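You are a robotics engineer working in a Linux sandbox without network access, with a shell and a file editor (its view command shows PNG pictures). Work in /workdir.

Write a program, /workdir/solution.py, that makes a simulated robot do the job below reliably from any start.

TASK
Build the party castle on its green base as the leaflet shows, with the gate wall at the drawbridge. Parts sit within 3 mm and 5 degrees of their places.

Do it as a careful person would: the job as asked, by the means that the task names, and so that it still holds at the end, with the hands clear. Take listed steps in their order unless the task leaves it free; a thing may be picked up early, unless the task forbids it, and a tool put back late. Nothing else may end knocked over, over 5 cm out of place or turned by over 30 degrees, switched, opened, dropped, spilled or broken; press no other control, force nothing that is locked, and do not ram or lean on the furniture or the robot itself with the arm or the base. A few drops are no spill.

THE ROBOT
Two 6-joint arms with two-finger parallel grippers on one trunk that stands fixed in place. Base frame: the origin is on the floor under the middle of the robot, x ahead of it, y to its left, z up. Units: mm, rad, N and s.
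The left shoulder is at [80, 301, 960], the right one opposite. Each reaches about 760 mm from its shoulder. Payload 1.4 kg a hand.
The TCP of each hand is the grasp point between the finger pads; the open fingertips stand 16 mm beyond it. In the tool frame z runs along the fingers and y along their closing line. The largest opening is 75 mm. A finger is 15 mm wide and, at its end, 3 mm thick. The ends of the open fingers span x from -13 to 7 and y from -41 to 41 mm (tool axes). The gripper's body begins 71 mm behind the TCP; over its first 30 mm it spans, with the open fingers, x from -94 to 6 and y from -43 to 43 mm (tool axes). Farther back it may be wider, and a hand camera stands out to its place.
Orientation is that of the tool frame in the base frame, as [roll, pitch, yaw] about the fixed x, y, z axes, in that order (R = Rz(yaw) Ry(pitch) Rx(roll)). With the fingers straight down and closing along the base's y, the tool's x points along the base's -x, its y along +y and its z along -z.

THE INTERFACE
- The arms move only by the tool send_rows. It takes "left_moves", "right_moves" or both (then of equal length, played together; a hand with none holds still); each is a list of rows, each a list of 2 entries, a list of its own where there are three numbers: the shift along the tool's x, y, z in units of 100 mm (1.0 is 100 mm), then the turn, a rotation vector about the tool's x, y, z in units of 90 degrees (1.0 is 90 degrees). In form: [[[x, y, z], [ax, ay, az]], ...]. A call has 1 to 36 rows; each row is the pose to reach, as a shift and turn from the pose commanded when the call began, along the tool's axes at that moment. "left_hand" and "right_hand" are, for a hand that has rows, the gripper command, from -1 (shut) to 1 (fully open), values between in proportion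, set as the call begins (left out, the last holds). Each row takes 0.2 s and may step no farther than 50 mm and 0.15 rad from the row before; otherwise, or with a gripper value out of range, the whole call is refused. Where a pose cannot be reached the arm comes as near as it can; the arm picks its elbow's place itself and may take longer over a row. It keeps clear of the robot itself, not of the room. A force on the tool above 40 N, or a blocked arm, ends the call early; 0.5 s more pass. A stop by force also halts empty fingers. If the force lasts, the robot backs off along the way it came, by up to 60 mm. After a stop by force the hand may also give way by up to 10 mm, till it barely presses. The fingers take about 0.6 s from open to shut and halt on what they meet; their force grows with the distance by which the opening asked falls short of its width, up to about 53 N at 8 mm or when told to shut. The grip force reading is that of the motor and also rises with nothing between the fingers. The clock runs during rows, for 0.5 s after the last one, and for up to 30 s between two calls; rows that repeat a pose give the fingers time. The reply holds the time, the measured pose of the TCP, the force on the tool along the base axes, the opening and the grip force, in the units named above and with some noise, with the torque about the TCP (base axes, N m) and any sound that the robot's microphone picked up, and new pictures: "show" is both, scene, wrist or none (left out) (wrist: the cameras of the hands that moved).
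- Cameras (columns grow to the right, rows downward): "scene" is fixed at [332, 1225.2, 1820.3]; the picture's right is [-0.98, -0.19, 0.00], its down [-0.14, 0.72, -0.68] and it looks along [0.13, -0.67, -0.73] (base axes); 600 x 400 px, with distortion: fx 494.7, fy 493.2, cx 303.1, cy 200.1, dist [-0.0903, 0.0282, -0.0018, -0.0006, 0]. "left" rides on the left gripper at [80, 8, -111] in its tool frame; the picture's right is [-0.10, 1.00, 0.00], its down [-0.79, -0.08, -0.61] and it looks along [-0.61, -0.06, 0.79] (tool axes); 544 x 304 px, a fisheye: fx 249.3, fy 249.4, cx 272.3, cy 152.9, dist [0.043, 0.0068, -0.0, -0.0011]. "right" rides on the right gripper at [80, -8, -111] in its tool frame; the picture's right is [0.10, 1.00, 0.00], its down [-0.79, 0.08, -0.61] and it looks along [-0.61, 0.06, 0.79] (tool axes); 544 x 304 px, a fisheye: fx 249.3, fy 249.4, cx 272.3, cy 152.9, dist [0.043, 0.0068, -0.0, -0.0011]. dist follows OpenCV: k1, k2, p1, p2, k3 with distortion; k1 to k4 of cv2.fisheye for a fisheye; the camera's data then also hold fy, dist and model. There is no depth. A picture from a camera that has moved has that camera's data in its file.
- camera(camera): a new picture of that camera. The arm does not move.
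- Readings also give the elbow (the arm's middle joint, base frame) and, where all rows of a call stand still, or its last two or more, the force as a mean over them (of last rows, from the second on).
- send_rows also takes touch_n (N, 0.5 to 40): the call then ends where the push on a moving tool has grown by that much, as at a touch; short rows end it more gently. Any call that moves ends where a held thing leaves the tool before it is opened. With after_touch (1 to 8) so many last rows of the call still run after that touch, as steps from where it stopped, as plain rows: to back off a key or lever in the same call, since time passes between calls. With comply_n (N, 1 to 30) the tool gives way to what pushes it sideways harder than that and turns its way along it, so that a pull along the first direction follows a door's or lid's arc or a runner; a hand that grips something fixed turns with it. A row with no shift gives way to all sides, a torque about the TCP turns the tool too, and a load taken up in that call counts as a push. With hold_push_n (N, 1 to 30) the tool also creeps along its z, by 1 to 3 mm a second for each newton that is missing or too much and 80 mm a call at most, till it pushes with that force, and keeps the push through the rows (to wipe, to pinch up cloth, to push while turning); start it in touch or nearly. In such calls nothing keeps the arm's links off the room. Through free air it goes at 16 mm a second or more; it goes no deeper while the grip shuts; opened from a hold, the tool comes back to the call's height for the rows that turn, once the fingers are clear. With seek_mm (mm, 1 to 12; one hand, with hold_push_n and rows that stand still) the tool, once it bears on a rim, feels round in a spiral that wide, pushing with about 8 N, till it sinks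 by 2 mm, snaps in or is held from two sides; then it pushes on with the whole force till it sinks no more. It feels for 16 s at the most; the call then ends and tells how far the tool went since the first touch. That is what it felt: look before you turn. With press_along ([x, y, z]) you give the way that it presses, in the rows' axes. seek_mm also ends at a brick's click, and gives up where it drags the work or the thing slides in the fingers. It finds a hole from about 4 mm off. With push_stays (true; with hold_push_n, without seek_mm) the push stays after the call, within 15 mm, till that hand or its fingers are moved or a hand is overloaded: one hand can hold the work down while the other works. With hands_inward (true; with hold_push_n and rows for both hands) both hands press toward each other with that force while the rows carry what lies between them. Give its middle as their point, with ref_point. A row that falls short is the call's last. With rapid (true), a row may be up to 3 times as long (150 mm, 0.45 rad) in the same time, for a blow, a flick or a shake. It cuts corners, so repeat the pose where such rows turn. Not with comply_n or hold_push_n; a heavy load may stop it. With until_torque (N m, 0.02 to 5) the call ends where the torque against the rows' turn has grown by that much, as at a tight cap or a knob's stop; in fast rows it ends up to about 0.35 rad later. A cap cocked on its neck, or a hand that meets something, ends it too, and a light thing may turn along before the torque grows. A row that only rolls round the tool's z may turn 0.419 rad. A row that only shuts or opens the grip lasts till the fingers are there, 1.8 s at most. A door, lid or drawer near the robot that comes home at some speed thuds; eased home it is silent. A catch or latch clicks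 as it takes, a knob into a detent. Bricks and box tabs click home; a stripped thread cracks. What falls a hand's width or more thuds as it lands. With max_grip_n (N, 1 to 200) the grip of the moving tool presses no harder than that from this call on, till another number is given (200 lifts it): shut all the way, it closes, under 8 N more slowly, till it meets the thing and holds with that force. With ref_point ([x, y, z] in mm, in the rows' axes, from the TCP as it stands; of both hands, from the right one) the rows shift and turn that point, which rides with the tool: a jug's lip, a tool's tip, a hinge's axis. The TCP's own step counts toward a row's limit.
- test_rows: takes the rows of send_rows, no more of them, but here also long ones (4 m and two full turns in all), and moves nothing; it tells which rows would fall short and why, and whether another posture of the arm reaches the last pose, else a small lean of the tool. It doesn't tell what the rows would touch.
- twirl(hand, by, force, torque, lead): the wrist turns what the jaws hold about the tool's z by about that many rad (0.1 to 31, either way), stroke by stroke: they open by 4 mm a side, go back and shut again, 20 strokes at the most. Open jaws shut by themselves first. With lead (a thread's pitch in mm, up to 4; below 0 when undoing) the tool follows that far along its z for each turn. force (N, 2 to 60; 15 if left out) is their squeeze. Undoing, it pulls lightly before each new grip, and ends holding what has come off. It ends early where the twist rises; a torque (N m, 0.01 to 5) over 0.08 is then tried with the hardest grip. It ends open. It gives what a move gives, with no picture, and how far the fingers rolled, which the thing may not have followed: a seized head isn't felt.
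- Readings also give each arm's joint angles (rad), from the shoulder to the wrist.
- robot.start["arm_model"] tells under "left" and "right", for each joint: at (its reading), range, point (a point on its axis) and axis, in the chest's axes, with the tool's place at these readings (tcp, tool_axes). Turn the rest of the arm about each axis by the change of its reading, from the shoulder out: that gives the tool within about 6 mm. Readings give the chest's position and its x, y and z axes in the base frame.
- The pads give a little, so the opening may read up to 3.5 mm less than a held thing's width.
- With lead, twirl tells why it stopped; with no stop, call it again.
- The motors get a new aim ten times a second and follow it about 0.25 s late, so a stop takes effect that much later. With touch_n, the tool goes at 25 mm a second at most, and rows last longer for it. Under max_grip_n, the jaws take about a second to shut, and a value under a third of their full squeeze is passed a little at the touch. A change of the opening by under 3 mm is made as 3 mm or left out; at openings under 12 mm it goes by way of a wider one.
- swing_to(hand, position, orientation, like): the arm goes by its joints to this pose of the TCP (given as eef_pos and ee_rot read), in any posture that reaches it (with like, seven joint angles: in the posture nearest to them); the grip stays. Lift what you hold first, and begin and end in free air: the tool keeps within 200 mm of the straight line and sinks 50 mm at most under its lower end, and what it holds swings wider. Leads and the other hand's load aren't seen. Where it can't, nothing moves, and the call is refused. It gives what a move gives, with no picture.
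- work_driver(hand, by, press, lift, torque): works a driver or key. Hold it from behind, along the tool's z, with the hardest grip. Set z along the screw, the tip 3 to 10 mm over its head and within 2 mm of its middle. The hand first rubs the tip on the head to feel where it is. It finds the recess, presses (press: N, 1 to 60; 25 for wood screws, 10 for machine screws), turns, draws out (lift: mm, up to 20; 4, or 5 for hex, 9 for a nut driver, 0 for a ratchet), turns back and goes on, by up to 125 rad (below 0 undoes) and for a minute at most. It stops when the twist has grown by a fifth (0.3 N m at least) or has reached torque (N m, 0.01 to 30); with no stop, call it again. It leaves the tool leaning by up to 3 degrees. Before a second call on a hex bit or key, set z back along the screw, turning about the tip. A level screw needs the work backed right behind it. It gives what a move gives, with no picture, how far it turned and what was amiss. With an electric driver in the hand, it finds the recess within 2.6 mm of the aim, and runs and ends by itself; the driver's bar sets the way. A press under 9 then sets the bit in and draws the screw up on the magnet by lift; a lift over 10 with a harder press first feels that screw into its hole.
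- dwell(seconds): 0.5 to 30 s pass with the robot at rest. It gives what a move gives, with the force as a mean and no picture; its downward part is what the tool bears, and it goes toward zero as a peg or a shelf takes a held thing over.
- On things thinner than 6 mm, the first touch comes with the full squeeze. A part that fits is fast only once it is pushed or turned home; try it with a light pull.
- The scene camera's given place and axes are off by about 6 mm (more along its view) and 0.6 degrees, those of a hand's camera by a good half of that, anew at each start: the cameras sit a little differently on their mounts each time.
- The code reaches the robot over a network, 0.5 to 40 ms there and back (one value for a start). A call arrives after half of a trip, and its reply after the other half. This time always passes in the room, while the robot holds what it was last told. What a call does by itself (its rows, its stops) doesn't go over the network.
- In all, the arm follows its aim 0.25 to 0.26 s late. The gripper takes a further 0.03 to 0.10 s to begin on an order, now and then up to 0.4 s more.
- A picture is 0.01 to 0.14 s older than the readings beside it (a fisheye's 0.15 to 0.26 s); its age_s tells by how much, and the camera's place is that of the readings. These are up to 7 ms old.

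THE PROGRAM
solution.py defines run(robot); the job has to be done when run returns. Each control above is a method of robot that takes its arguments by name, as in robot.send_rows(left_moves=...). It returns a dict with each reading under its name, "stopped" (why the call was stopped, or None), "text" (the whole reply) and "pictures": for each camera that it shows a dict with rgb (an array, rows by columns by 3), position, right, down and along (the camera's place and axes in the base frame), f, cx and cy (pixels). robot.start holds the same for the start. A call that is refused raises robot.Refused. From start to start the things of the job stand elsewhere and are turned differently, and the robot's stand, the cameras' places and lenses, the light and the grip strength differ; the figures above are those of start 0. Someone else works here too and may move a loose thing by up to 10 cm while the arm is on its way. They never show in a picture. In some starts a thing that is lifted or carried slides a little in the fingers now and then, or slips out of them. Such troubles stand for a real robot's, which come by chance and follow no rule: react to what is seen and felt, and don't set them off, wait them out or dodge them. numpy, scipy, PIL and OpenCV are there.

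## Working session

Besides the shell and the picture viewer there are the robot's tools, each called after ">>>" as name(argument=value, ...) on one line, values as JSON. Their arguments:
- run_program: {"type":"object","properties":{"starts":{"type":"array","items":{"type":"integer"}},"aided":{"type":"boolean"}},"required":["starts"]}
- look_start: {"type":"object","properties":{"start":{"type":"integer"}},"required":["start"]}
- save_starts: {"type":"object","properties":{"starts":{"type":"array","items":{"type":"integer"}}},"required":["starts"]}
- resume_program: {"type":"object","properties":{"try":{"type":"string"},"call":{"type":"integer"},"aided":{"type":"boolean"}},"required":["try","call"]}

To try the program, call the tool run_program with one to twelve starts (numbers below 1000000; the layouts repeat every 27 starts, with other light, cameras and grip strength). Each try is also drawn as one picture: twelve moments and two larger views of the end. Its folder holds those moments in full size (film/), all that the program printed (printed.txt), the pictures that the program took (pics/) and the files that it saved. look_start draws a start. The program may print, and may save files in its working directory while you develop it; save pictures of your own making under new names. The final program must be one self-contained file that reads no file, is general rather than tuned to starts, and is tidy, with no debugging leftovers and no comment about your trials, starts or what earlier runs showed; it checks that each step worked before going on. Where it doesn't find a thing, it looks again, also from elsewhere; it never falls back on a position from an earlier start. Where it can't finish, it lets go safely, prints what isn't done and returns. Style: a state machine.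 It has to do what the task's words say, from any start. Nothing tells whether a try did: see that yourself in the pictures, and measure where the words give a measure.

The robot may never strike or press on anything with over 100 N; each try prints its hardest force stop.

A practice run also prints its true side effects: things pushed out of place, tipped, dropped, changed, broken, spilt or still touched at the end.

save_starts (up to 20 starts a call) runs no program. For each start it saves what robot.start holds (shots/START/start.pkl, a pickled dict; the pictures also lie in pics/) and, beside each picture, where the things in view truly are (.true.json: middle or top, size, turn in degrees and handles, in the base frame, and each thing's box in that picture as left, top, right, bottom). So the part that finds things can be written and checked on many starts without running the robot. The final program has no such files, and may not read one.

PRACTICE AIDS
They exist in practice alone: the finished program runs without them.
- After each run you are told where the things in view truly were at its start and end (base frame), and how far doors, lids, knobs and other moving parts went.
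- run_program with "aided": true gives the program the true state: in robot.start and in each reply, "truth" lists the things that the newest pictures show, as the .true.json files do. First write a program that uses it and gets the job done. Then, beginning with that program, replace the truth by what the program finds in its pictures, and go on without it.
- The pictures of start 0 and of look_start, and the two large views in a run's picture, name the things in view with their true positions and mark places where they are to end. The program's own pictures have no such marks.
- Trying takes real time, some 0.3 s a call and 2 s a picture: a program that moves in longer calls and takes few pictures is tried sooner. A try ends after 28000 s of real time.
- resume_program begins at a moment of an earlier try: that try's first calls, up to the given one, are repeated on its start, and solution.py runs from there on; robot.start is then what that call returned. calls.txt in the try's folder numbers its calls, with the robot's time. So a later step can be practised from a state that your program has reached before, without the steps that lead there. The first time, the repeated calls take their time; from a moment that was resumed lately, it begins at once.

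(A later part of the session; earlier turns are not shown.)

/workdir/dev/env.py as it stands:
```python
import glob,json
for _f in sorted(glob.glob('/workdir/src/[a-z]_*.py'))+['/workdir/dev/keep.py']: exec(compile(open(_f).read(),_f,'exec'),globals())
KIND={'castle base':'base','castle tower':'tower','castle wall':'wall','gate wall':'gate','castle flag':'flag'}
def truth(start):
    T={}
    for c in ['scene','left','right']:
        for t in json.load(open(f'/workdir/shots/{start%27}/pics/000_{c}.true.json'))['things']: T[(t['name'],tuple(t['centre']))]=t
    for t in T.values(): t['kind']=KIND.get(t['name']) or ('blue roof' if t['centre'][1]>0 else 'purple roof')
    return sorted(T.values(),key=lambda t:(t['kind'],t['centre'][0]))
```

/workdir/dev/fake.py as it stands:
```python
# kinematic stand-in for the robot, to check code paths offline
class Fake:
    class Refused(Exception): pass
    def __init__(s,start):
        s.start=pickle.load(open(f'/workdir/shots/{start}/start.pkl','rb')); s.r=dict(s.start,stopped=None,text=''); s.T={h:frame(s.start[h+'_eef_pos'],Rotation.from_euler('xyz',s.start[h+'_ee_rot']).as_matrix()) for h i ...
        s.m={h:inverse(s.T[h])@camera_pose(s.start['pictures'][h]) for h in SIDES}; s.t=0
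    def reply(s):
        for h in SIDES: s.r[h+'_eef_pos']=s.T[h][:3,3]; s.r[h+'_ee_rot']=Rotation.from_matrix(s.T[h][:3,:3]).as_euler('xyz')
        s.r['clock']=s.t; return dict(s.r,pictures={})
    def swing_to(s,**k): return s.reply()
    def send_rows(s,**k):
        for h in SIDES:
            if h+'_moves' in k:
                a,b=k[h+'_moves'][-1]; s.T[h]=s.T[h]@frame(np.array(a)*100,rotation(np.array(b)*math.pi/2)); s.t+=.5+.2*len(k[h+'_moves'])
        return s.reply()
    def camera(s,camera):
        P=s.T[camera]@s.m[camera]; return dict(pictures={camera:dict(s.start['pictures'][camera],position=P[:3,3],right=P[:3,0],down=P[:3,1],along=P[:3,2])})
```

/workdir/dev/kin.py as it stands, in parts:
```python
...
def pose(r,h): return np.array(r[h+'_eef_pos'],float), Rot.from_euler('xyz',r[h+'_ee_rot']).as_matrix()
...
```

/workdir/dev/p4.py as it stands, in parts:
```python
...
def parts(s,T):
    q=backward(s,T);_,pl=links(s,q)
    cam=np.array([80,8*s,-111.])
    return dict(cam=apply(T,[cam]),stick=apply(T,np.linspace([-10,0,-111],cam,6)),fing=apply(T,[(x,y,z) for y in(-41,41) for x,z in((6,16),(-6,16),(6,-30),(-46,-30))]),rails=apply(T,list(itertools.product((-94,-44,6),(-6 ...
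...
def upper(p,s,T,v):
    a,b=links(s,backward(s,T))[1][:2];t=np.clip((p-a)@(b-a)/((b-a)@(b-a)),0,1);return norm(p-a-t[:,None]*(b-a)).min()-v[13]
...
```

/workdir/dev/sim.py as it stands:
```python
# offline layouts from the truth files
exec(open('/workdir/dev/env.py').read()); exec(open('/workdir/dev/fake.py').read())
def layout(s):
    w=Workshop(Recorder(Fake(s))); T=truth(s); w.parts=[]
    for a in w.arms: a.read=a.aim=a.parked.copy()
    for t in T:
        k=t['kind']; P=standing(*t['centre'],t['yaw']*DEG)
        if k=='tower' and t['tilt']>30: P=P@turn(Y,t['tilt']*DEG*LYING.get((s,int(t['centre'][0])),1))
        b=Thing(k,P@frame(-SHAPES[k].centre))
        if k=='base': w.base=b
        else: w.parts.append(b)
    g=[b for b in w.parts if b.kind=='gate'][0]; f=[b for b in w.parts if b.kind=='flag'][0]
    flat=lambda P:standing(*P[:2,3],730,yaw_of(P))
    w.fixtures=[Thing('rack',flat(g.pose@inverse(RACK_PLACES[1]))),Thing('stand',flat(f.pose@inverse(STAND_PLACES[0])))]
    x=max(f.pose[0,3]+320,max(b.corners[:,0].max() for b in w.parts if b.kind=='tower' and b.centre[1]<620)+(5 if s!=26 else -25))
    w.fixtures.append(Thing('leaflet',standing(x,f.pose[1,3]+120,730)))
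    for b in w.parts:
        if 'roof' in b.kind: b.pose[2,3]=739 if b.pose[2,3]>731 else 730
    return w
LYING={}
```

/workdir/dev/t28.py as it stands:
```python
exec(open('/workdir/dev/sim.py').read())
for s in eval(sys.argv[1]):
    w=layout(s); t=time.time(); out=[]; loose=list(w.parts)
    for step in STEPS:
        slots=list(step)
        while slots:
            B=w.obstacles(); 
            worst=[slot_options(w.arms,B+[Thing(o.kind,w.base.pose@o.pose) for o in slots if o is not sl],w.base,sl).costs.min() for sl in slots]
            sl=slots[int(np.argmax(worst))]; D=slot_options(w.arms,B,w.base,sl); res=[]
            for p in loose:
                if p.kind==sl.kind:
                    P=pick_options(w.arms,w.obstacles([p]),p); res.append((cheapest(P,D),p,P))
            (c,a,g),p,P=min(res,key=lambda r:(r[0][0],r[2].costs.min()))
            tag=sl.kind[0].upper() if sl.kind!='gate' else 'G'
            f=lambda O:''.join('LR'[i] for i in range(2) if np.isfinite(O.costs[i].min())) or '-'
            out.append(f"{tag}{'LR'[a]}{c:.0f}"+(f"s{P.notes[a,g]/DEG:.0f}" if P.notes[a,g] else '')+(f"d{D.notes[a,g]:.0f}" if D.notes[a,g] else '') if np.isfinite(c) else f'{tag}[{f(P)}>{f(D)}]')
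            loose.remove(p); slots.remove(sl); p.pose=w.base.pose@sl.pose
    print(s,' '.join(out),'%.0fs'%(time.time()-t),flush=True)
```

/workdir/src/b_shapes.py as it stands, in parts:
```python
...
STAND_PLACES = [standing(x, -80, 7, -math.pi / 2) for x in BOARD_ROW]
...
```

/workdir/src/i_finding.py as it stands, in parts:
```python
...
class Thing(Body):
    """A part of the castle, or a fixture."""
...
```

```bash
cd /workdir && cat dev/lab.py; python3 -c "
import json
d=json.load(open('shots/0/pics/000_scene.true.json')) if __import__('os').path.exists('shots/0/pics/000_scene.true.json') else None
print(str(d)[:3000])"; ls shots/0 shots/0/*
```

```text
# dev lab
import json, os
def truth_things(start):
    T={}
    for c in ['scene','left','right']:
        for t in json.load(open(f'/workdir/shots/{start%27}/pics/000_{c}.true.json'))['things']: T[(t['name'],tuple(t['centre']))]=t
    out=[]
    for t in T.values():
        k={'castle base':'base','castle tower':'tower','castle wall':'wall','gate wall':'gate','castle flag':'flag','tower roof':'blue roof' if t['centre'][1]>0 else 'purple roof'}[t['name']]
        b=Body(standing(*t['centre'],t['yaw']*DEG)@frame(-SHAPES[k].centre),SHAPES[k]); b.kind=k; b.tilt=t['tilt']; out.append(b)
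    return sorted(out,key=lambda b:(b.kind,b.pose[0,3]))
def fmt(d): return np.round(d*[1,1,1,1/DEG,1/DEG,1/DEG],2)
def overlay(v,sightings,sc=2,lim=1.0):
    im=cv2.resize(np.clip(v.image,0,255).astype(np.uint8),None,fx=sc,fy=sc,interpolation=cv2.INTER_CUBIC)
    for s in sightings:
        if s.view is not v or not len(s.points): continue
        uv=(v.project(apply(s.body.pose,s.points))+.5)*sc-.5; m=np.full(len(uv),np.nan); m[s.found]=s.misses()[0]
        for u,e in zip(uv,m):
            c=(255,0,0) if np.isnan(e) else (255,255,0) if abs(e)>lim else (0,255,255)
            x,y=int(round(u[0])),int(round(u[1])); im[max(y,0):y+1,max(x,0):x+1]=c
    return im[::-1,::-1,::-1].copy()
class Lab:
    def __init__(s,robot,start=None,load=None):
        s.rec=Recorder(robot); s.n=0
        if load:
            d=pickle.load(open(f'/workdir/runs/{load}.pkl','rb')); s.first=d['call']
            s.arms={}
            for h,(a,c) in d['arms'].items():
                arm=s.arms[h]=Arm.__new__(Arm); arm.__dict__.update(a); arm.robot=s.rec
                arm.calibration=Calibration(arm.sign,c[0]); arm.calibration.set(c[1])
            s.things=[]
            for k,p in d['things']: b=Body(p,SHAPES[k]); b.kind=k; s.things.append(b)
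            s.extra=d['extra']
        else:
            s.first=0; s.things=truth_things(start); s.arms={h:Arm(s.rec,h) for h in SIDES}; s.extra={}
        s.base=s.things[0]; s.L=s.arms['left']; s.R=s.arms['right']
    def kind(s,k): return [b for b in s.things if b.kind==k]
    def ckpt(s,name):
        call=s.first+len(s.rec.log)-1
        pickle.dump(dict(call=call,extra=s.extra,things=[(b.kind,b.pose) for b in s.things],arms={h:({k:v for k,v in a.__dict__.items() if k not in('robot','calibration','reply')},(a.calibration.mount,a.calibration.values)) for h,a in s.arms.items()}),open(name+'.pkl','wb'))
        print('ckpt',name,'call',call)
    def calib(s,n=12):
        rng=np.random.default_rng(1); c=s.base.pose[:3,3].copy(); V=[]
        for side,arm in s.arms.items():
            arm.synchronise(); home=arm.joints; U=[]; s.extra[side+'home']=home
            while len(U)<n:
                tilt=rng.uniform(-15,55)*DEG; head=rng.uniform(-110,110)*DEG
                R=tool_axes(head,tilt)@rotation(X*rng.uniform(-.4,.4)); cam=frame(axes=R)@arm.given_mount
                ray=cam[:3,:3]@unit(np.array([rng.uniform(-.7,.7),rng.uniform(-.4,0),1]))
                T=frame(c-ray*rng.uniform(170,380)-cam[:3,3],R); q=backward(arm.sign,T)
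                if leeway(q)<.1 or T[2,3]<(890 if T[1,3]>170 else 850) or (T@arm.given_mount)[2,3]<900 or arm.sign*T[1,3]<-80 or T[0,3]<230: continue
                P=forward(arm.sign,np.linspace(arm.joints,q,12))
                if (P[:,2,3]<np.where(P[:,1,3]>170,885,845)).any(): continue
                arm.follow([q]); U.append(arm.look())
            arm.follow([home])
            for v in U: v.pose=arm.given_mount
            hand=Body(np.eye(4),hand_shape(75))
            fit(U[:8],[hand],[Belief(U[0],spread(3,.35))]+[Belief(v,spread(.001,.001),np.eye(4),U[0]) for v in U[1:8]],reaches=(12,8,4,2,1.5))
            arm.calibration.mount=U[0].pose; V+=U
        P0=s.base.pose
        for it in range(2):
            fixes=[]
            for v in V:
                c=v.arm.calibration; v.pose=c.camera(v.read,v.strain); v.screens=[Body(v.pose@inverse(c.mount),hand_shape(75))]
                S,C=fit([v],[s.base],[Belief(v,spread(15,4))],reaches=(25,15,8,4,2,1.5) if it==0 else (8,4,2,1.5))
                if S[0].agreeing()>150 and S[0].agreeing()>.75*len(S[0].points): fixes.append(base_fix(c,v,s.base,C[v]))
            m=calibrate([a.calibration for a in s.arms.values()],fixes,s.base); print(len(fixes),m.round(1),fmt(difference(s.base.pose,P0)))
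        move=s.base.pose@inverse(P0)
        for b in s.things[1:]: b.pose=move@b.pose
    def look(s,arm):
        v=arm.look(); v.hand=Body(v.pose@inverse(arm.calibration.mount),hand_shape(round(arm.opening))); v.screens=[v.hand]; return v
    def save(s,v,S,name=''):
        s.n+=1; cv2.imwrite(f'o{s.n:02d}{name}.png',overlay(v,S))
    def line(s,arm,T,pace=25,n=4,**o):
        T0=arm.tool; d=difference(T,T0); Q=arm.calibration.backward(np.array([nudge(T0,d*(k+1)/n) for k in range(n)]))
        assert (leeway(Q)>0).all(),Q
        arm.follow(Q,pace,**o)
    def go(s,arm,T,**o):
        q=arm.calibration.backward(T); assert leeway(q)>0,q; arm.follow([q],**o)
    def refit(s,arm,b,prior=spread([6,6,2],[.3,.3,4]),save=True):
        v=s.look(arm); S,C=fit([v],[b],[Belief(b,prior)],s.things,reaches=(20,12,6,3,1.5))
        if save: s.save(v,S)
        print('refit',b.kind,b.pose[:3,3],round(yaw_of(b.pose)/DEG,1),S[0].agreeing(),len(S[0].points))
    def state(s,arm,tag=''):
        r=arm.reply; h=arm.side
        print(tag,'t',r.get('clock'),'tcp',arm.tool[:3,3],'F',r[h+'_contact_force'],'w',r[h+'_grip_width'],r[h+'_finger_force'],'strain',np.round((arm.aim-arm.read)*1e3))
    def inhand(s,arm,b,hold,targets,prior=spread([2,.3,2],[1,3,1]),save=True,free=False):
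        """fits held part and camera vs targets; returns the hold and tool pose"""
        v=s.look(arm); m=arm.calibration.mount; p0=v.pose; b.pose=v.hand.pose@hold
        R=np.kron(np.eye(2),v.hand.pose[:3,:3])
        S,C=fit([v],[b]+targets,[Belief(v,spread(3,.7)),Belief(b,R@prior@R.T,inverse(m)@hold,v)]+[Belief(x,spread([2,2,.1],[.1,.1,.7])) for x in targets if free],s.things,reaches=(10,5,2.5,1.5))
        if save: s.save(v,S)
        tool=v.pose@inverse(m); new=inverse(tool)@b.pose
        s.last=dict(cam=fmt(difference(v.pose,p0)),hold=fmt(difference(new,hold)),n=[(x.agreeing(),len(x.points)) for x in S])
        return new,tool
    def approach(s,arm,q,way=np.array([.7,1,1,-1,1,1]),amp=.06,n=7):
        way=np.asarray(way,float); q0=q-way*amp; sg=np.sign(way)
        d=abs(q0-arm.joints).max(); k=max(2,int(d/.04)+1); start=arm.joints
        back=[arm.aim_for(start+(q0-start)*(i+1)/k,np.sign(q0-start)) for i in range(k)]
        sh=np.cumsum([1.0]*(n-2)+[.7,.4]); sh/=sh[-1]
        aims=[arm.aim_for(q0+(q-q0)*t,sg) for t in sh]
        arm.send(back+back[-1:]+aims+aims[-1:]*2+[arm.aim_for(q,.5*sg)])
    def pick(s,arm,b,G,width,force=30,back=50):
        """G: tool in part frame"""
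        T=b.pose@G; pre=T@frame((0,0,-back)); up=pre.copy(); up[2,3]=max(up[2,3],900)
        s.go(arm,up,opening=width); s.refit(arm,b); T=b.pose@G; s.line(arm,T@frame((0,0,-back))); s.refit(arm,b); T=b.pose@G
        s.line(arm,T,15); print('at grasp',fmt(difference(arm.tool,T))); hold=inverse(arm.tool)@b.pose
        arm.grip(0,6,max_grip_n=force); s.state(arm,'gripped')
        hold=inverse(arm.tool)@b.pose
        return hold
    def seek(s,arm,push=8,wide=5,rows=5):
        down=(forward(arm.sign,arm.aim)[:3,:3].T@(forward(arm.sign,arm.read)[:3,:3]@arm.tool[:3,:3].T@-Z)).tolist()
        r=s.rec.send_rows(**{arm.side+'_moves':[[[0,0,0],[0,0,0]]]*rows},hold_push_n=push,seek_mm=wide,press_along=down)
        arm.note(r); arm.aim=arm.read; print('  SEEK',r['stopped'],[l for l in r['text'].split('\n') if not l.startswith(('left','right','chest'))],r[arm.side+'_contact_force']); arm.synchronise()
    def dither(s,arm,q,mask=np.array([1,0,1,1,1,1.]),n=10,top=2.4,lift=.03):
        sg=np.array([1,1,1,-1,1,1.])*mask; a=arm.aim_for(q); up=np.array([0,1.,0,0,0,0])
        j2=[-lift-.026]*3+list(np.linspace(-lift+.026,.026,n-3))
        aims=[a+sg*x*DRAG*f+up*j for x,f,j in zip([-1,1]*9,np.linspace(top,.5,n),j2)]
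        arm.send(aims+[a+up*.026,a+up*.013])
    def crossing(s,arm,pose,level):
        """pose after turning about J2 so that its origin is at this level; and the angle"""
        q=arm.joints; root=arm.calibration.root; sh=apply(root,links(arm.sign,q)[1][0]); ax=root[:3,:3]@turns(2,-arm.sign*q[0])[:,1]; a=0
        for _ in range(3):
            P=frame(sh)@turn(ax,a)@frame(-sh)@pose; a+=(level-P[2,3])/cross(ax,P[:3,3]-sh)[2]
        return frame(sh)@turn(ax,a)@frame(-sh)@pose,a
    def lower(s,arm,angle,rows=4):
        a=arm.aim.copy(); up=np.array([0,1.,0,0,0,0]); a[1]=arm.read[1]-DROOP[1]
        arm.send([a+up*(.026+angle*(k+1)/rows) for k in range(rows)]+[a+up*(.026+angle),a+up*(.013+angle)])
    def place(s,arm,b,hold,anchor,rel,mouth,targets,tol=.5,tries=8,width=70,hp=spread([.5,.3,.5],[.5,.5,.5]),yawtol=.7,free_yaw=False,release=True):
        """rel: seated pose in anchor frame; mouth: height of the mouth above the seat"""
        def see(save=False):
            nonlocal hold
            v=s.look(arm); m=arm.calibration.mount; b.pose=v.hand.pose@hold; R=np.kron(np.eye(2),v.hand.pose[:3,:3])
            B=[Belief(v,spread(3,.7)),Belief(b,R@hp@R.T,inverse(m)@hold,v),Belief(s.base,spread([1,1,.05],[.05,.05,.4]))]+[Belief(x,spread([.4,.4,.2],[.4,.4,.6]),inverse(s.base.pose)@x.pose,s.base) for x in targets]
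            S,C=fit([v],[b,s.base]+targets,B,s.things,reaches=(10,5,2.5,1.5))
            if save: s.save(v,S)
            hold=m@inverse(v.pose)@b.pose; s.last=[(x.agreeing(),len(x.points)) for x in S]
        def goal():
            g=anchor()@rel
            if free_yaw: g=standing(*g[:3,3],yaw_of(rel))
            return g
        corr=np.zeros(6); n=0
        for it in range(tries):
            g=shifted(goal(),(0,0,mouth)); q=arm.calibration.backward(nudge(g,corr)@inverse(hold))-[0,.03,0,0,0,0]
            s.dither(arm,q); see(it==0); g=shifted(goal(),(0,0,mouth)); P,a=s.crossing(arm,b.pose,g[2,3]); e=difference(P,g); n+=1
            corr-=e/min(n,3); ok=abs(e[:2]).max()<tol and abs(e[5])<yawtol*DEG
            print(' ',it,fmt(e),'h %.1f'%(b.pose[2,3]-g[2,3]),s.last)
            if ok:
                s.lower(arm,a+.008); see(True); print('    entered?',fmt(difference(b.pose,g)),arm.reply[arm.side+'_contact_force'])
                if b.pose[2,3]<g[2,3]-2: break
        else: return hold
        T=shifted(goal(),(0,0,-3))@inverse(hold); T=nudge(arm.tool,difference(T,b.pose@inverse(hold)))
        s.line(arm,T,10); see(True); print('    seated?',fmt(difference(b.pose,goal())),arm.reply[arm.side+'_contact_force'],s.last)
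        if release:
            arm.grip(width,4); s.line(arm,arm.tool@frame((0,0,-50)),20); b.pose=goal()
            v=s.look(arm); S,C=fit([v],[b,s.base]+targets,[Belief(v,spread(3,.7)),Belief(b,spread(2,3))],s.things,reaches=(10,5,2.5,1.5)); s.save(v,S)
            print('    released',fmt(difference(b.pose,goal())),[(x.agreeing(),len(x.points)) for x in S])
        return hold
    def carry(s,arm,b,G,hold,goal,high=905,prior=spread([3,.5,3],[2,4,2])):
        s.line(arm,shifted(arm.tool,(0,0,high-b.pose[2,3])),25); s.state(arm,'lifted')
        hold=hold.copy(); hold[1,3]=inverse(G)[1,3]; hold,tool=s.inhand(arm,b,hold,[],prior); print(s.last,fmt(difference(hold,inverse(G))))
        s.go(arm,shifted(goal,(0,0,high-goal[2,3]))@inverse(hold)); return hold
{'time_s': 0.0, 'things': [{'name': 'castle base', 'centre': [500.0, 100.0, 739.0], 'size': [210.0, 220.0, 18.0], 'yaw': -90.0, 'tilt': 0, 'foot_top_z': [730.0, 748.0], 'box': [279, 143, 360, 202]}, {'name': 'castle tower', 'centre': [474.0, 573.0, 785.0], 'size': [44.0, 44.0, 110.0], 'yaw': 91.0, 'tilt': 0, 'foot_top_z': [730.0, 840.0], 'box': [287, 271, 308, 310]}, {'name': 'castle wall', 'centre': [511.0, -155.0, 770.0], 'size': [106.0, 6.0, 62.0], 'yaw': -90.0, 'tilt': 0, 'foot_top_z': [739.0, 801.0], 'box': [327, 98, 335, 130]}, {'name': 'tower roof', 'centre': [436.0, 648.0, 757.0], 'size': [54.0, 54.0, 54.0], 'yaw': 170.0, 'tilt': 0, 'foot_top_z': [730.0, 784.0], 'box': [296, 316, 318, 340]}, {'name': 'castle flag', 'centre': [387.0, 313.0, 769.0], 'size': [37.0, 5.0, 62.0], 'yaw': -90.0, 'tilt': 3, 'foot_top_z': [737.0, 801.0], 'box': [346, 210, 349, 228]}, {'name': 'castle tower', 'centre': [490.0, 486.0, 794.0], 'size': [44.0, 44.0, 110.0], 'yaw': 140.0, 'tilt': 0, 'foot_top_z': [739.0, 849.0], 'box': [287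, 238, 311, 274]}, {'name': 'castle wall', 'centre': [387.0, -155.0, 770.0], 'size': [106.0, 6.0, 62.0], 'yaw': -90.0, 'tilt': 0, 'foot_top_z': [739.0, 801.0], 'box': [363, 124, 367, 135]}, {'name': 'tower roof', 'centre': [402.0, -300.0, 766.0], 'size': [54.0, 54.0, 54.0], 'yaw': -147.0, 'tilt': 0, 'foot_top_z': [739.0, 793.0]}, {'name': 'castle flag', 'centre': [449.0, 313.0, 769.0], 'size': [37.0, 5.0, 62.0], 'yaw': -90.0, 'tilt': 3, 'foot_top_z': [737.0, 801.0], 'box': [324, 208, 328, 225]}, {'name': 'castle tower', 'centre': [513.0, 633.0, 752.0], 'size': [44.0, 44.0, 110.0], 'yaw': 13.0, 'tilt': 90, 'foot_top_z': [730.0, 774.0], 'box': [267, 291, 286, 336]}, {'name': 'castle wall', 'centre': [573.0, -155.0, 770.0], 'size': [106.0, 6.0, 62.0], 'yaw': -90.0, 'tilt': 0, 'foot_top_z': [739.0, 801.0], 'box': [309, 96, 317, 128]}, {'name': 'tower roof', 'centre': [680.0, -348.0, 757.0], 'size': [54.0, 54.0, 54.0], 'yaw': -140.0, 'tilt': 0, 'foot_top_z': [730.0, 784.0], 'box': [288, 74, 302, 91]}, {'name': 'castle flag', 'centre': [511.0, 313.0, 769.0], 'size': [37.0, 5.0, 62.0], 'yaw': -90.0, 'tilt': 3, 'foot_top_z': [737.0, 801.0], 'box': [302, 204, 306, 222]}, {'name': 'castle tower', 'centre': [604.0, 404.0, 794.0], 'size': [44.0, 44.0, 110.0], 'yaw': -18.0, 'tilt': 0, 'foot_top_z': [739.0, 849.0], 'box': [251, 208, 276, 248]}, {'name': 'gate wall', 'centre': [449.0, -155.0, 778.0], 'size': [106.0, 6.0, 78.0], 'yaw': -90.0, 'tilt': 0, 'foot_top_z': [739.0, 817.0], 'box': [345, 96, 353, 133]}, {'name': 'tower roof', 'centre': [327.0, 205.0, 757.0], 'size': [54.0, 54.0, 54.0], 'yaw': -148.0, 'tilt': 0, 'foot_top_z': [730.0, 784.0], 'box': [363, 191, 382, 211]}]}
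shots/0/start.pkl

shots/0:
pics
start.pkl

shots/0/pics:
000_left.json
000_left.png
000_left.true.json
000_right.json
000_right.png
000_right.true.json
000_scene.json
000_scene.png
000_scene.true.json
```

View /workdir/start0/pics/000_scene.png

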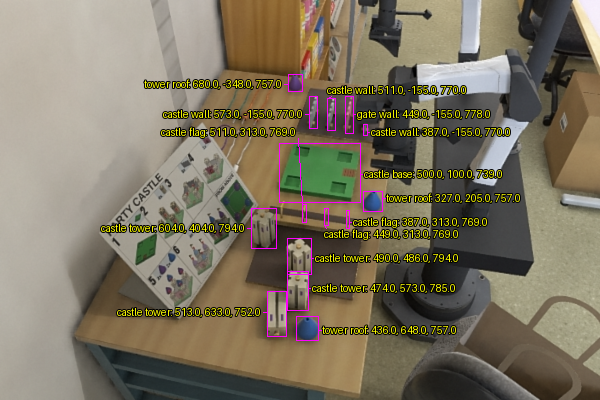

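```bash
cd /workdir && cat > dev/t29.py <<'E'
exec(open('/workdir/dev/env.py').read())
for s in range(27):
    T=truth(s); o=[]
    for k in ('base','gate','flag','tower','blue roof','purple roof'):
        L=[t for t in T if t['kind']==k]
        if k=='flag': o.append('F%d'%len(L)); L=L[:1]
        o.append(k[0].upper()+' '.join('(%d,%d%s)'%(t['centre'][0],t['centre'][1],(',y%d'%t['yaw'] if k in('base','gate','flag') or t['tilt']>30 else '')+(',t%d'%t['tilt'] if t['tilt']>4 else '')) for t in L))
    print(s,' '.join(o))
E
python3 dev/t29.py
```

```text
0 B(500,100,y-90) G(449,-155,y-90) F3 F(387,313,y-90) T(474,573) (490,486) (513,633,y13,t90) (604,404) B(327,205) (436,648) P(402,-300) (680,-348)
1 B(514,89,y-110) G(505,-154,y-89) F3 F(437,313,y-90) T(444,639) (535,415) (608,603) (707,479) B(370,339,t13) (460,527) P(369,-176) (400,-289)
2 B(379,66,y-167) G(350,-205,y-87) F3 F(287,263,y-90) T(326,553) (398,470) (447,370) (568,514) B(226,262,t16) (260,456) P(224,-200,t14) (329,-354)
3 B(426,105,y-8) G(398,-171,y-93) F3 F(337,313,y-90) T(369,650) (458,508) (483,413) (569,500) B(274,338,t14) (335,500) P(337,-278) (434,-336)
4 B(500,50,y-90) G(441,-212,y-93) F3 F(387,263,y-90) T(485,365) (547,536) (575,619) (584,356) B(329,357,t17) (406,455) P(371,-309) (667,-401)
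5 B(500,50,y-90) G(441,-199,y-78) F3 F(387,263,y-90) T(443,357) (533,598) (597,359) (662,504) B(343,198) (377,525,t10) P(336,-333,t12) (486,-365)
6 B(475,27,y-166) G(455,-205,y-90) F3 F(397,233,y-85) T(320,586) (383,535,y32,t90) (461,315) (680,438,y-52,t90) B(326,326,t16) (572,582) P(528,-342) (701,-340)
7 B(489,43,y-130) G(461,-214,y-95) F3 F(387,263,y-90) T(456,602) (485,365) (569,388) (678,523) B(325,339,t15) (590,589) P(420,-346) (530,-389)
8 B(394,15,y-82) G(348,-236,y-96) F3 F(287,213,y-90) T(310,495) (360,302) (544,483) (577,301,y53,t90) B(285,315) (429,404) P(219,-251,t13) (456,-435)
9 B(501,48,y71) G(439,-194,y-89) F3 F(387,263,y-90) T(448,581) (488,463) (541,358) (655,601) B(387,429) (664,397) P(381,-319) (691,-371)
10 B(490,54,y38) G(449,-205,y-90) F3 F(387,263,y-90) T(530,369) (575,450) (626,622) (683,343) B(374,578) (385,424) P(323,-262,t14) (485,-439)
11 B(451,47,y78) G(440,-191,y-85) F3 F(387,263,y-90) T(378,547) (481,400) (527,569) (678,501) B(323,387,t14) (679,384) P(342,-303) (346,-421)
12 B(365,21,y73) G(341,-243,y-90) F3 F(287,213,y-90) T(401,442) (422,315) (518,520,y155,t90) (578,388) B(217,366,t12) (398,589) P(245,-346) (448,-481)
13 B(372,20,y-169) G(346,-254,y-88) F3 F(288,208,y-89) T(368,574) (454,300) (493,575) (516,427) B(251,316) (576,344) P(221,-247,t16) (430,-419)
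14 B(497,42,y-146) G(449,-205,y-90) F3 F(387,263,y-90) T(448,440) (462,568) (586,521) (697,339,y-84,t90) B(354,489) (371,342) P(359,-410,t16) (373,-317)
15 B(400,0,y-90) G(357,-244,y-93) F3 F(288,196,y-87) T(380,304) (409,409) (488,520,y101,t90) (488,297) B(254,317) (266,403) P(249,-352) (289,-464)
16 B(361,-2,y74) G(358,-264,y-92) F3 F(287,213,y-90) T(381,535) (386,402) (434,323) (505,526) B(245,383) (573,378) P(323,-398) (454,-440)
17 B(502,129,y-92) G(498,-135,y-73) F3 F(432,346,y-91) T(585,666,y-9,t90) (600,454) (658,631) (726,571) B(389,452) (421,568) P(416,-238) (607,-283)
18 B(481,93,y-2) G(507,-186,y-88) F3 F(426,271,y-92) T(527,371) (651,583,y169,t90) (724,443) (742,303) B(475,448) (639,356) P(374,-102,t12) (520,-432)
19 B(452,17,y82) G(439,-215,y-87) F3 F(387,263,y-90) T(397,562) (462,357) (484,552) (612,372) B(325,202) (646,542) P(336,-328) (524,-414,t16)
20 B(400,50,y-90) G(349,-205,y-90) F3 F(287,263,y-90) T(194,559,y-136,t90) (356,357) (505,432) (579,561,y141,t90) B(219,225,t13) (422,539) P(262,-318) (429,-417,t12)
21 B(450,100,y-90) G(399,-155,y-90) F3 F(337,313,y-90) T(353,443) (404,633,y0,t90) (565,451) (592,609) B(289,218) (297,604) P(342,-266) (595,-356,t11)
22 B(500,100,y-90) G(445,-144,y-87) F3 F(387,313,y-90) T(485,415) (533,607) (662,428) (667,524) B(337,222) (439,630) P(360,-281) (612,-374)
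23 B(427,34,y-67) G(399,-205,y-90) F3 F(337,263,y-90) T(370,590) (414,454) (471,342) (566,384) B(348,335) (482,598) P(347,-325) (632,-382)
24 B(419,110,y-10) G(399,-155,y-90) F3 F(337,313,y-90) T(430,387) (442,526) (527,538) (657,355) B(272,441,t14) (394,615) P(370,-290) (451,-378)
25 B(505,53,y-104) G(486,-190,y-90) F3 F(437,263,y-90) T(483,582) (535,365) (659,361) (716,561,y149,t90) B(367,460,t12) (449,444) P(433,-320) (596,-410)
26 B(400,100,y-90) G(349,-155,y-90) F3 F(287,313,y-90) T(351,648) (393,475) (507,609) (570,414,y-168,t55) B(219,409,t12) (285,500) P(229,-143,t18) (259,-360,t16)
```

```bash
cd /workdir && python3 - <<'E'
s=open('dev/sim.py').read()
s=s.replace("    x=max(f.pose","    w.parts.append(Thing('flag',w.fixtures[1].pose@STAND_PLACES[3]))\n    x=max(f.pose")
open('dev/sim.py','w').write(s)
E
(python3 dev/t28.py 'range(0,27,2)' > /tmp/a.txt 2>&1 &  python3 dev/t28.py 'range(1,27,2)' > /tmp/b.txt 2>&1; wait; cat /tmp/a.txt /tmp/b.txt | sort -n)
```

```text
0 TL0 TL0 TL0 T[L>L] WL12d32 WL0 WR3 GR1 PR3 BL2 P[->LR] BL2 F[LR>-] FR11s40 FL1 FL1s16 21s
1 TL0 TL0 TL1 TL2 WR10d32 W[R>L] WR9s12 GR1 PL3 BL0 P[->LR] B[->LR] F[LR>-] FL5 F[L>R] FL6s32 19s
2 TL0 TL0 TL0 TL0 WL0 WR0 WR0 GL0 BL5 P[R>LR] B[->LR] P[->LR] FL2s16 FL0 FL1 FL2s24 26s
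3 TL0 TL0 TL0 TL0 WL0 WR0 WL14s12d32 GR0 B[L>LR] P[->LR] P[->LR] B[->LR] FL0 FL0 FL0 FL0 26s
4 TL0 TL0 TL0 TL2 WL20s8d32 WL4s4 WR0 GR0 PR3 BL2 P[->LR] B[->LR] FL8s8 FR7s16 FL0 FL1s8 22s
5 TL0 TL0 TL0 TL2 WL13d32 WR10d32 WR1s4 GR0 PR1 BL0 P[->LR] BL2 FL8s8 FR7s16 FL0 FL1s8 23s
6 TL1 TL0 T[L>LR] T[->LR] WL17s24 WR0 WR1s4 GR0 BL3 PR4 BL2 P[->LR] FR4s32 FL1s8 FL1 FL6s48 18s
7 TL0 TL0 TL0 T[L>LR] WR2 W[R>L] WR2s4 GR0 BL3 P[->LR] P[->LR] BL2 FR1 FL3s8 F[L>R] FL7s16 19s
8 TL0 TL0 TL0 T[L>LR] WR0 WR0 WR2 GR0 PR4 B[->LR] P[->LR] B[->LR] FL0 FL0 FL0 FL0 22s
9 TL0 TL0 TL0 TL1 WR0 W[LR>L] WR0 GR4 BL3 PR3 P[->LR] B[->LR] F[LR>-] FL5 F[LR>R] FL3s16 19s
10 TL0 TL0 TL1 TL1 WL4d8 W[R>L] WR2 GR0 BL3 PR1 PR4 B[->LR] FL10 FL0 F[L>R] FL2s8 18s
11 TL0 TL0 TL0 TL2s10 WR0 WR9d32 WR1 GR1 PR2 BL1 P[->LR] BL3 F[L>R] FL1 FL14s40 FL3s32 19s
12 TL0 TL0 TL0 T[L>LR] WR0 WR1 WR0 GR0 PR2 BL2 P[->LR] BL2 FL5 FL4s24 FL1 FL4s8 27s
13 TL0 TL0 TL0 TL0 WR0 WR0 WR0 GR0 PR7 BL2 P[->LR] B[->LR] FL1s8 FL1 FR3s32 FL5s32 25s
14 TL0 TL0 TL0 T[->LR] WL4d8 WR2 WR4s4 GR0 BL1 PR2 B[->LR] P[->LR] FR3s16 FL1 FL3s24 F[L>R] 23s
15 TL0 TL0 TL0 TL11s20 WR0 WR0 WR0 GR0 PR2 B[->LR] P[->LR] B[->LR] FL1 FL0 FL0 FL0 27s
16 TL0 TL0 TL0 TL0 WR0 WR0 WR0 GR0 P[->LR] BL2 P[->LR] B[->LR] FL4s8 FL4s24 FL1 FL1s8 28s
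17 TL0 TL5s12 TL3 T[->L] W[LR>-] WL9d32 WR13s20d8 GL2 P[R>LR] BL5 P[->LR] B[->LR] F[L>-] F[L>R] FL3s16 FL4s40 20s
18 TL0 TL1 TL1 TL7 WL7d16 WR2s4 WR25s16d32 GR0 B[->LR] PL0 PR2 B[->LR] FL1 FL0 FL0 FL2s24 17s
19 TL0 TL0 TL0 TL0 WR0 WR4d8 WR1 GR1 PR3 BL2 P[->LR] BL3 FL7s8 FL9 FL0 FL2s24 25s
20 TL0 TL0 TL1 TL9s20 WL0 WR0 WR2 GR0 PR0 P[->LR] BL2 B[->LR] FL1 FL1 FL0 FL0 21s
21 TL0 TL0 TL0 T[L>L] WL1 WL5d16 WR0 GR0 PR0 P[->LR] BL2 BL2 FL5 FR2s8 FL0 FL0 20s
22 TL0 TL0 TL1 TL4s10 WL10d32 WL0 WR4s4 GR1 PR3 BL2 P[->LR] BL2 F[LR>-] FR11s40 FL1 FL1s16 18s
23 TL0 TL0 TL0 TL0 WR0 WR0 WL21s24d16 GR0 PR3 P[->LR] BL2 B[->LR] FL0 FL0 FL0 FL0 21s
24 TL0 TL0 TL0 TL0 WL0 WR0 WL12s8d32 GR0 PR2 BL1 P[->LR] BL2 FL0 FL0 FL0 FL0 20s
25 TL0 TL0 TL0 T[->LR] WR9d32 WL6s4d8 WR4s8 GR0 PR3 BL0 P[->LR] B[->LR] F[LR>-] FL4 F[L>R] FL4s24 18s
26 TL0 TL0 TL0 TL0 WL0 WR0 WR5d16 GL0 PR0 PR7 BL4 B[->LR] FL2 FL2 FL0 FL0 9s
```

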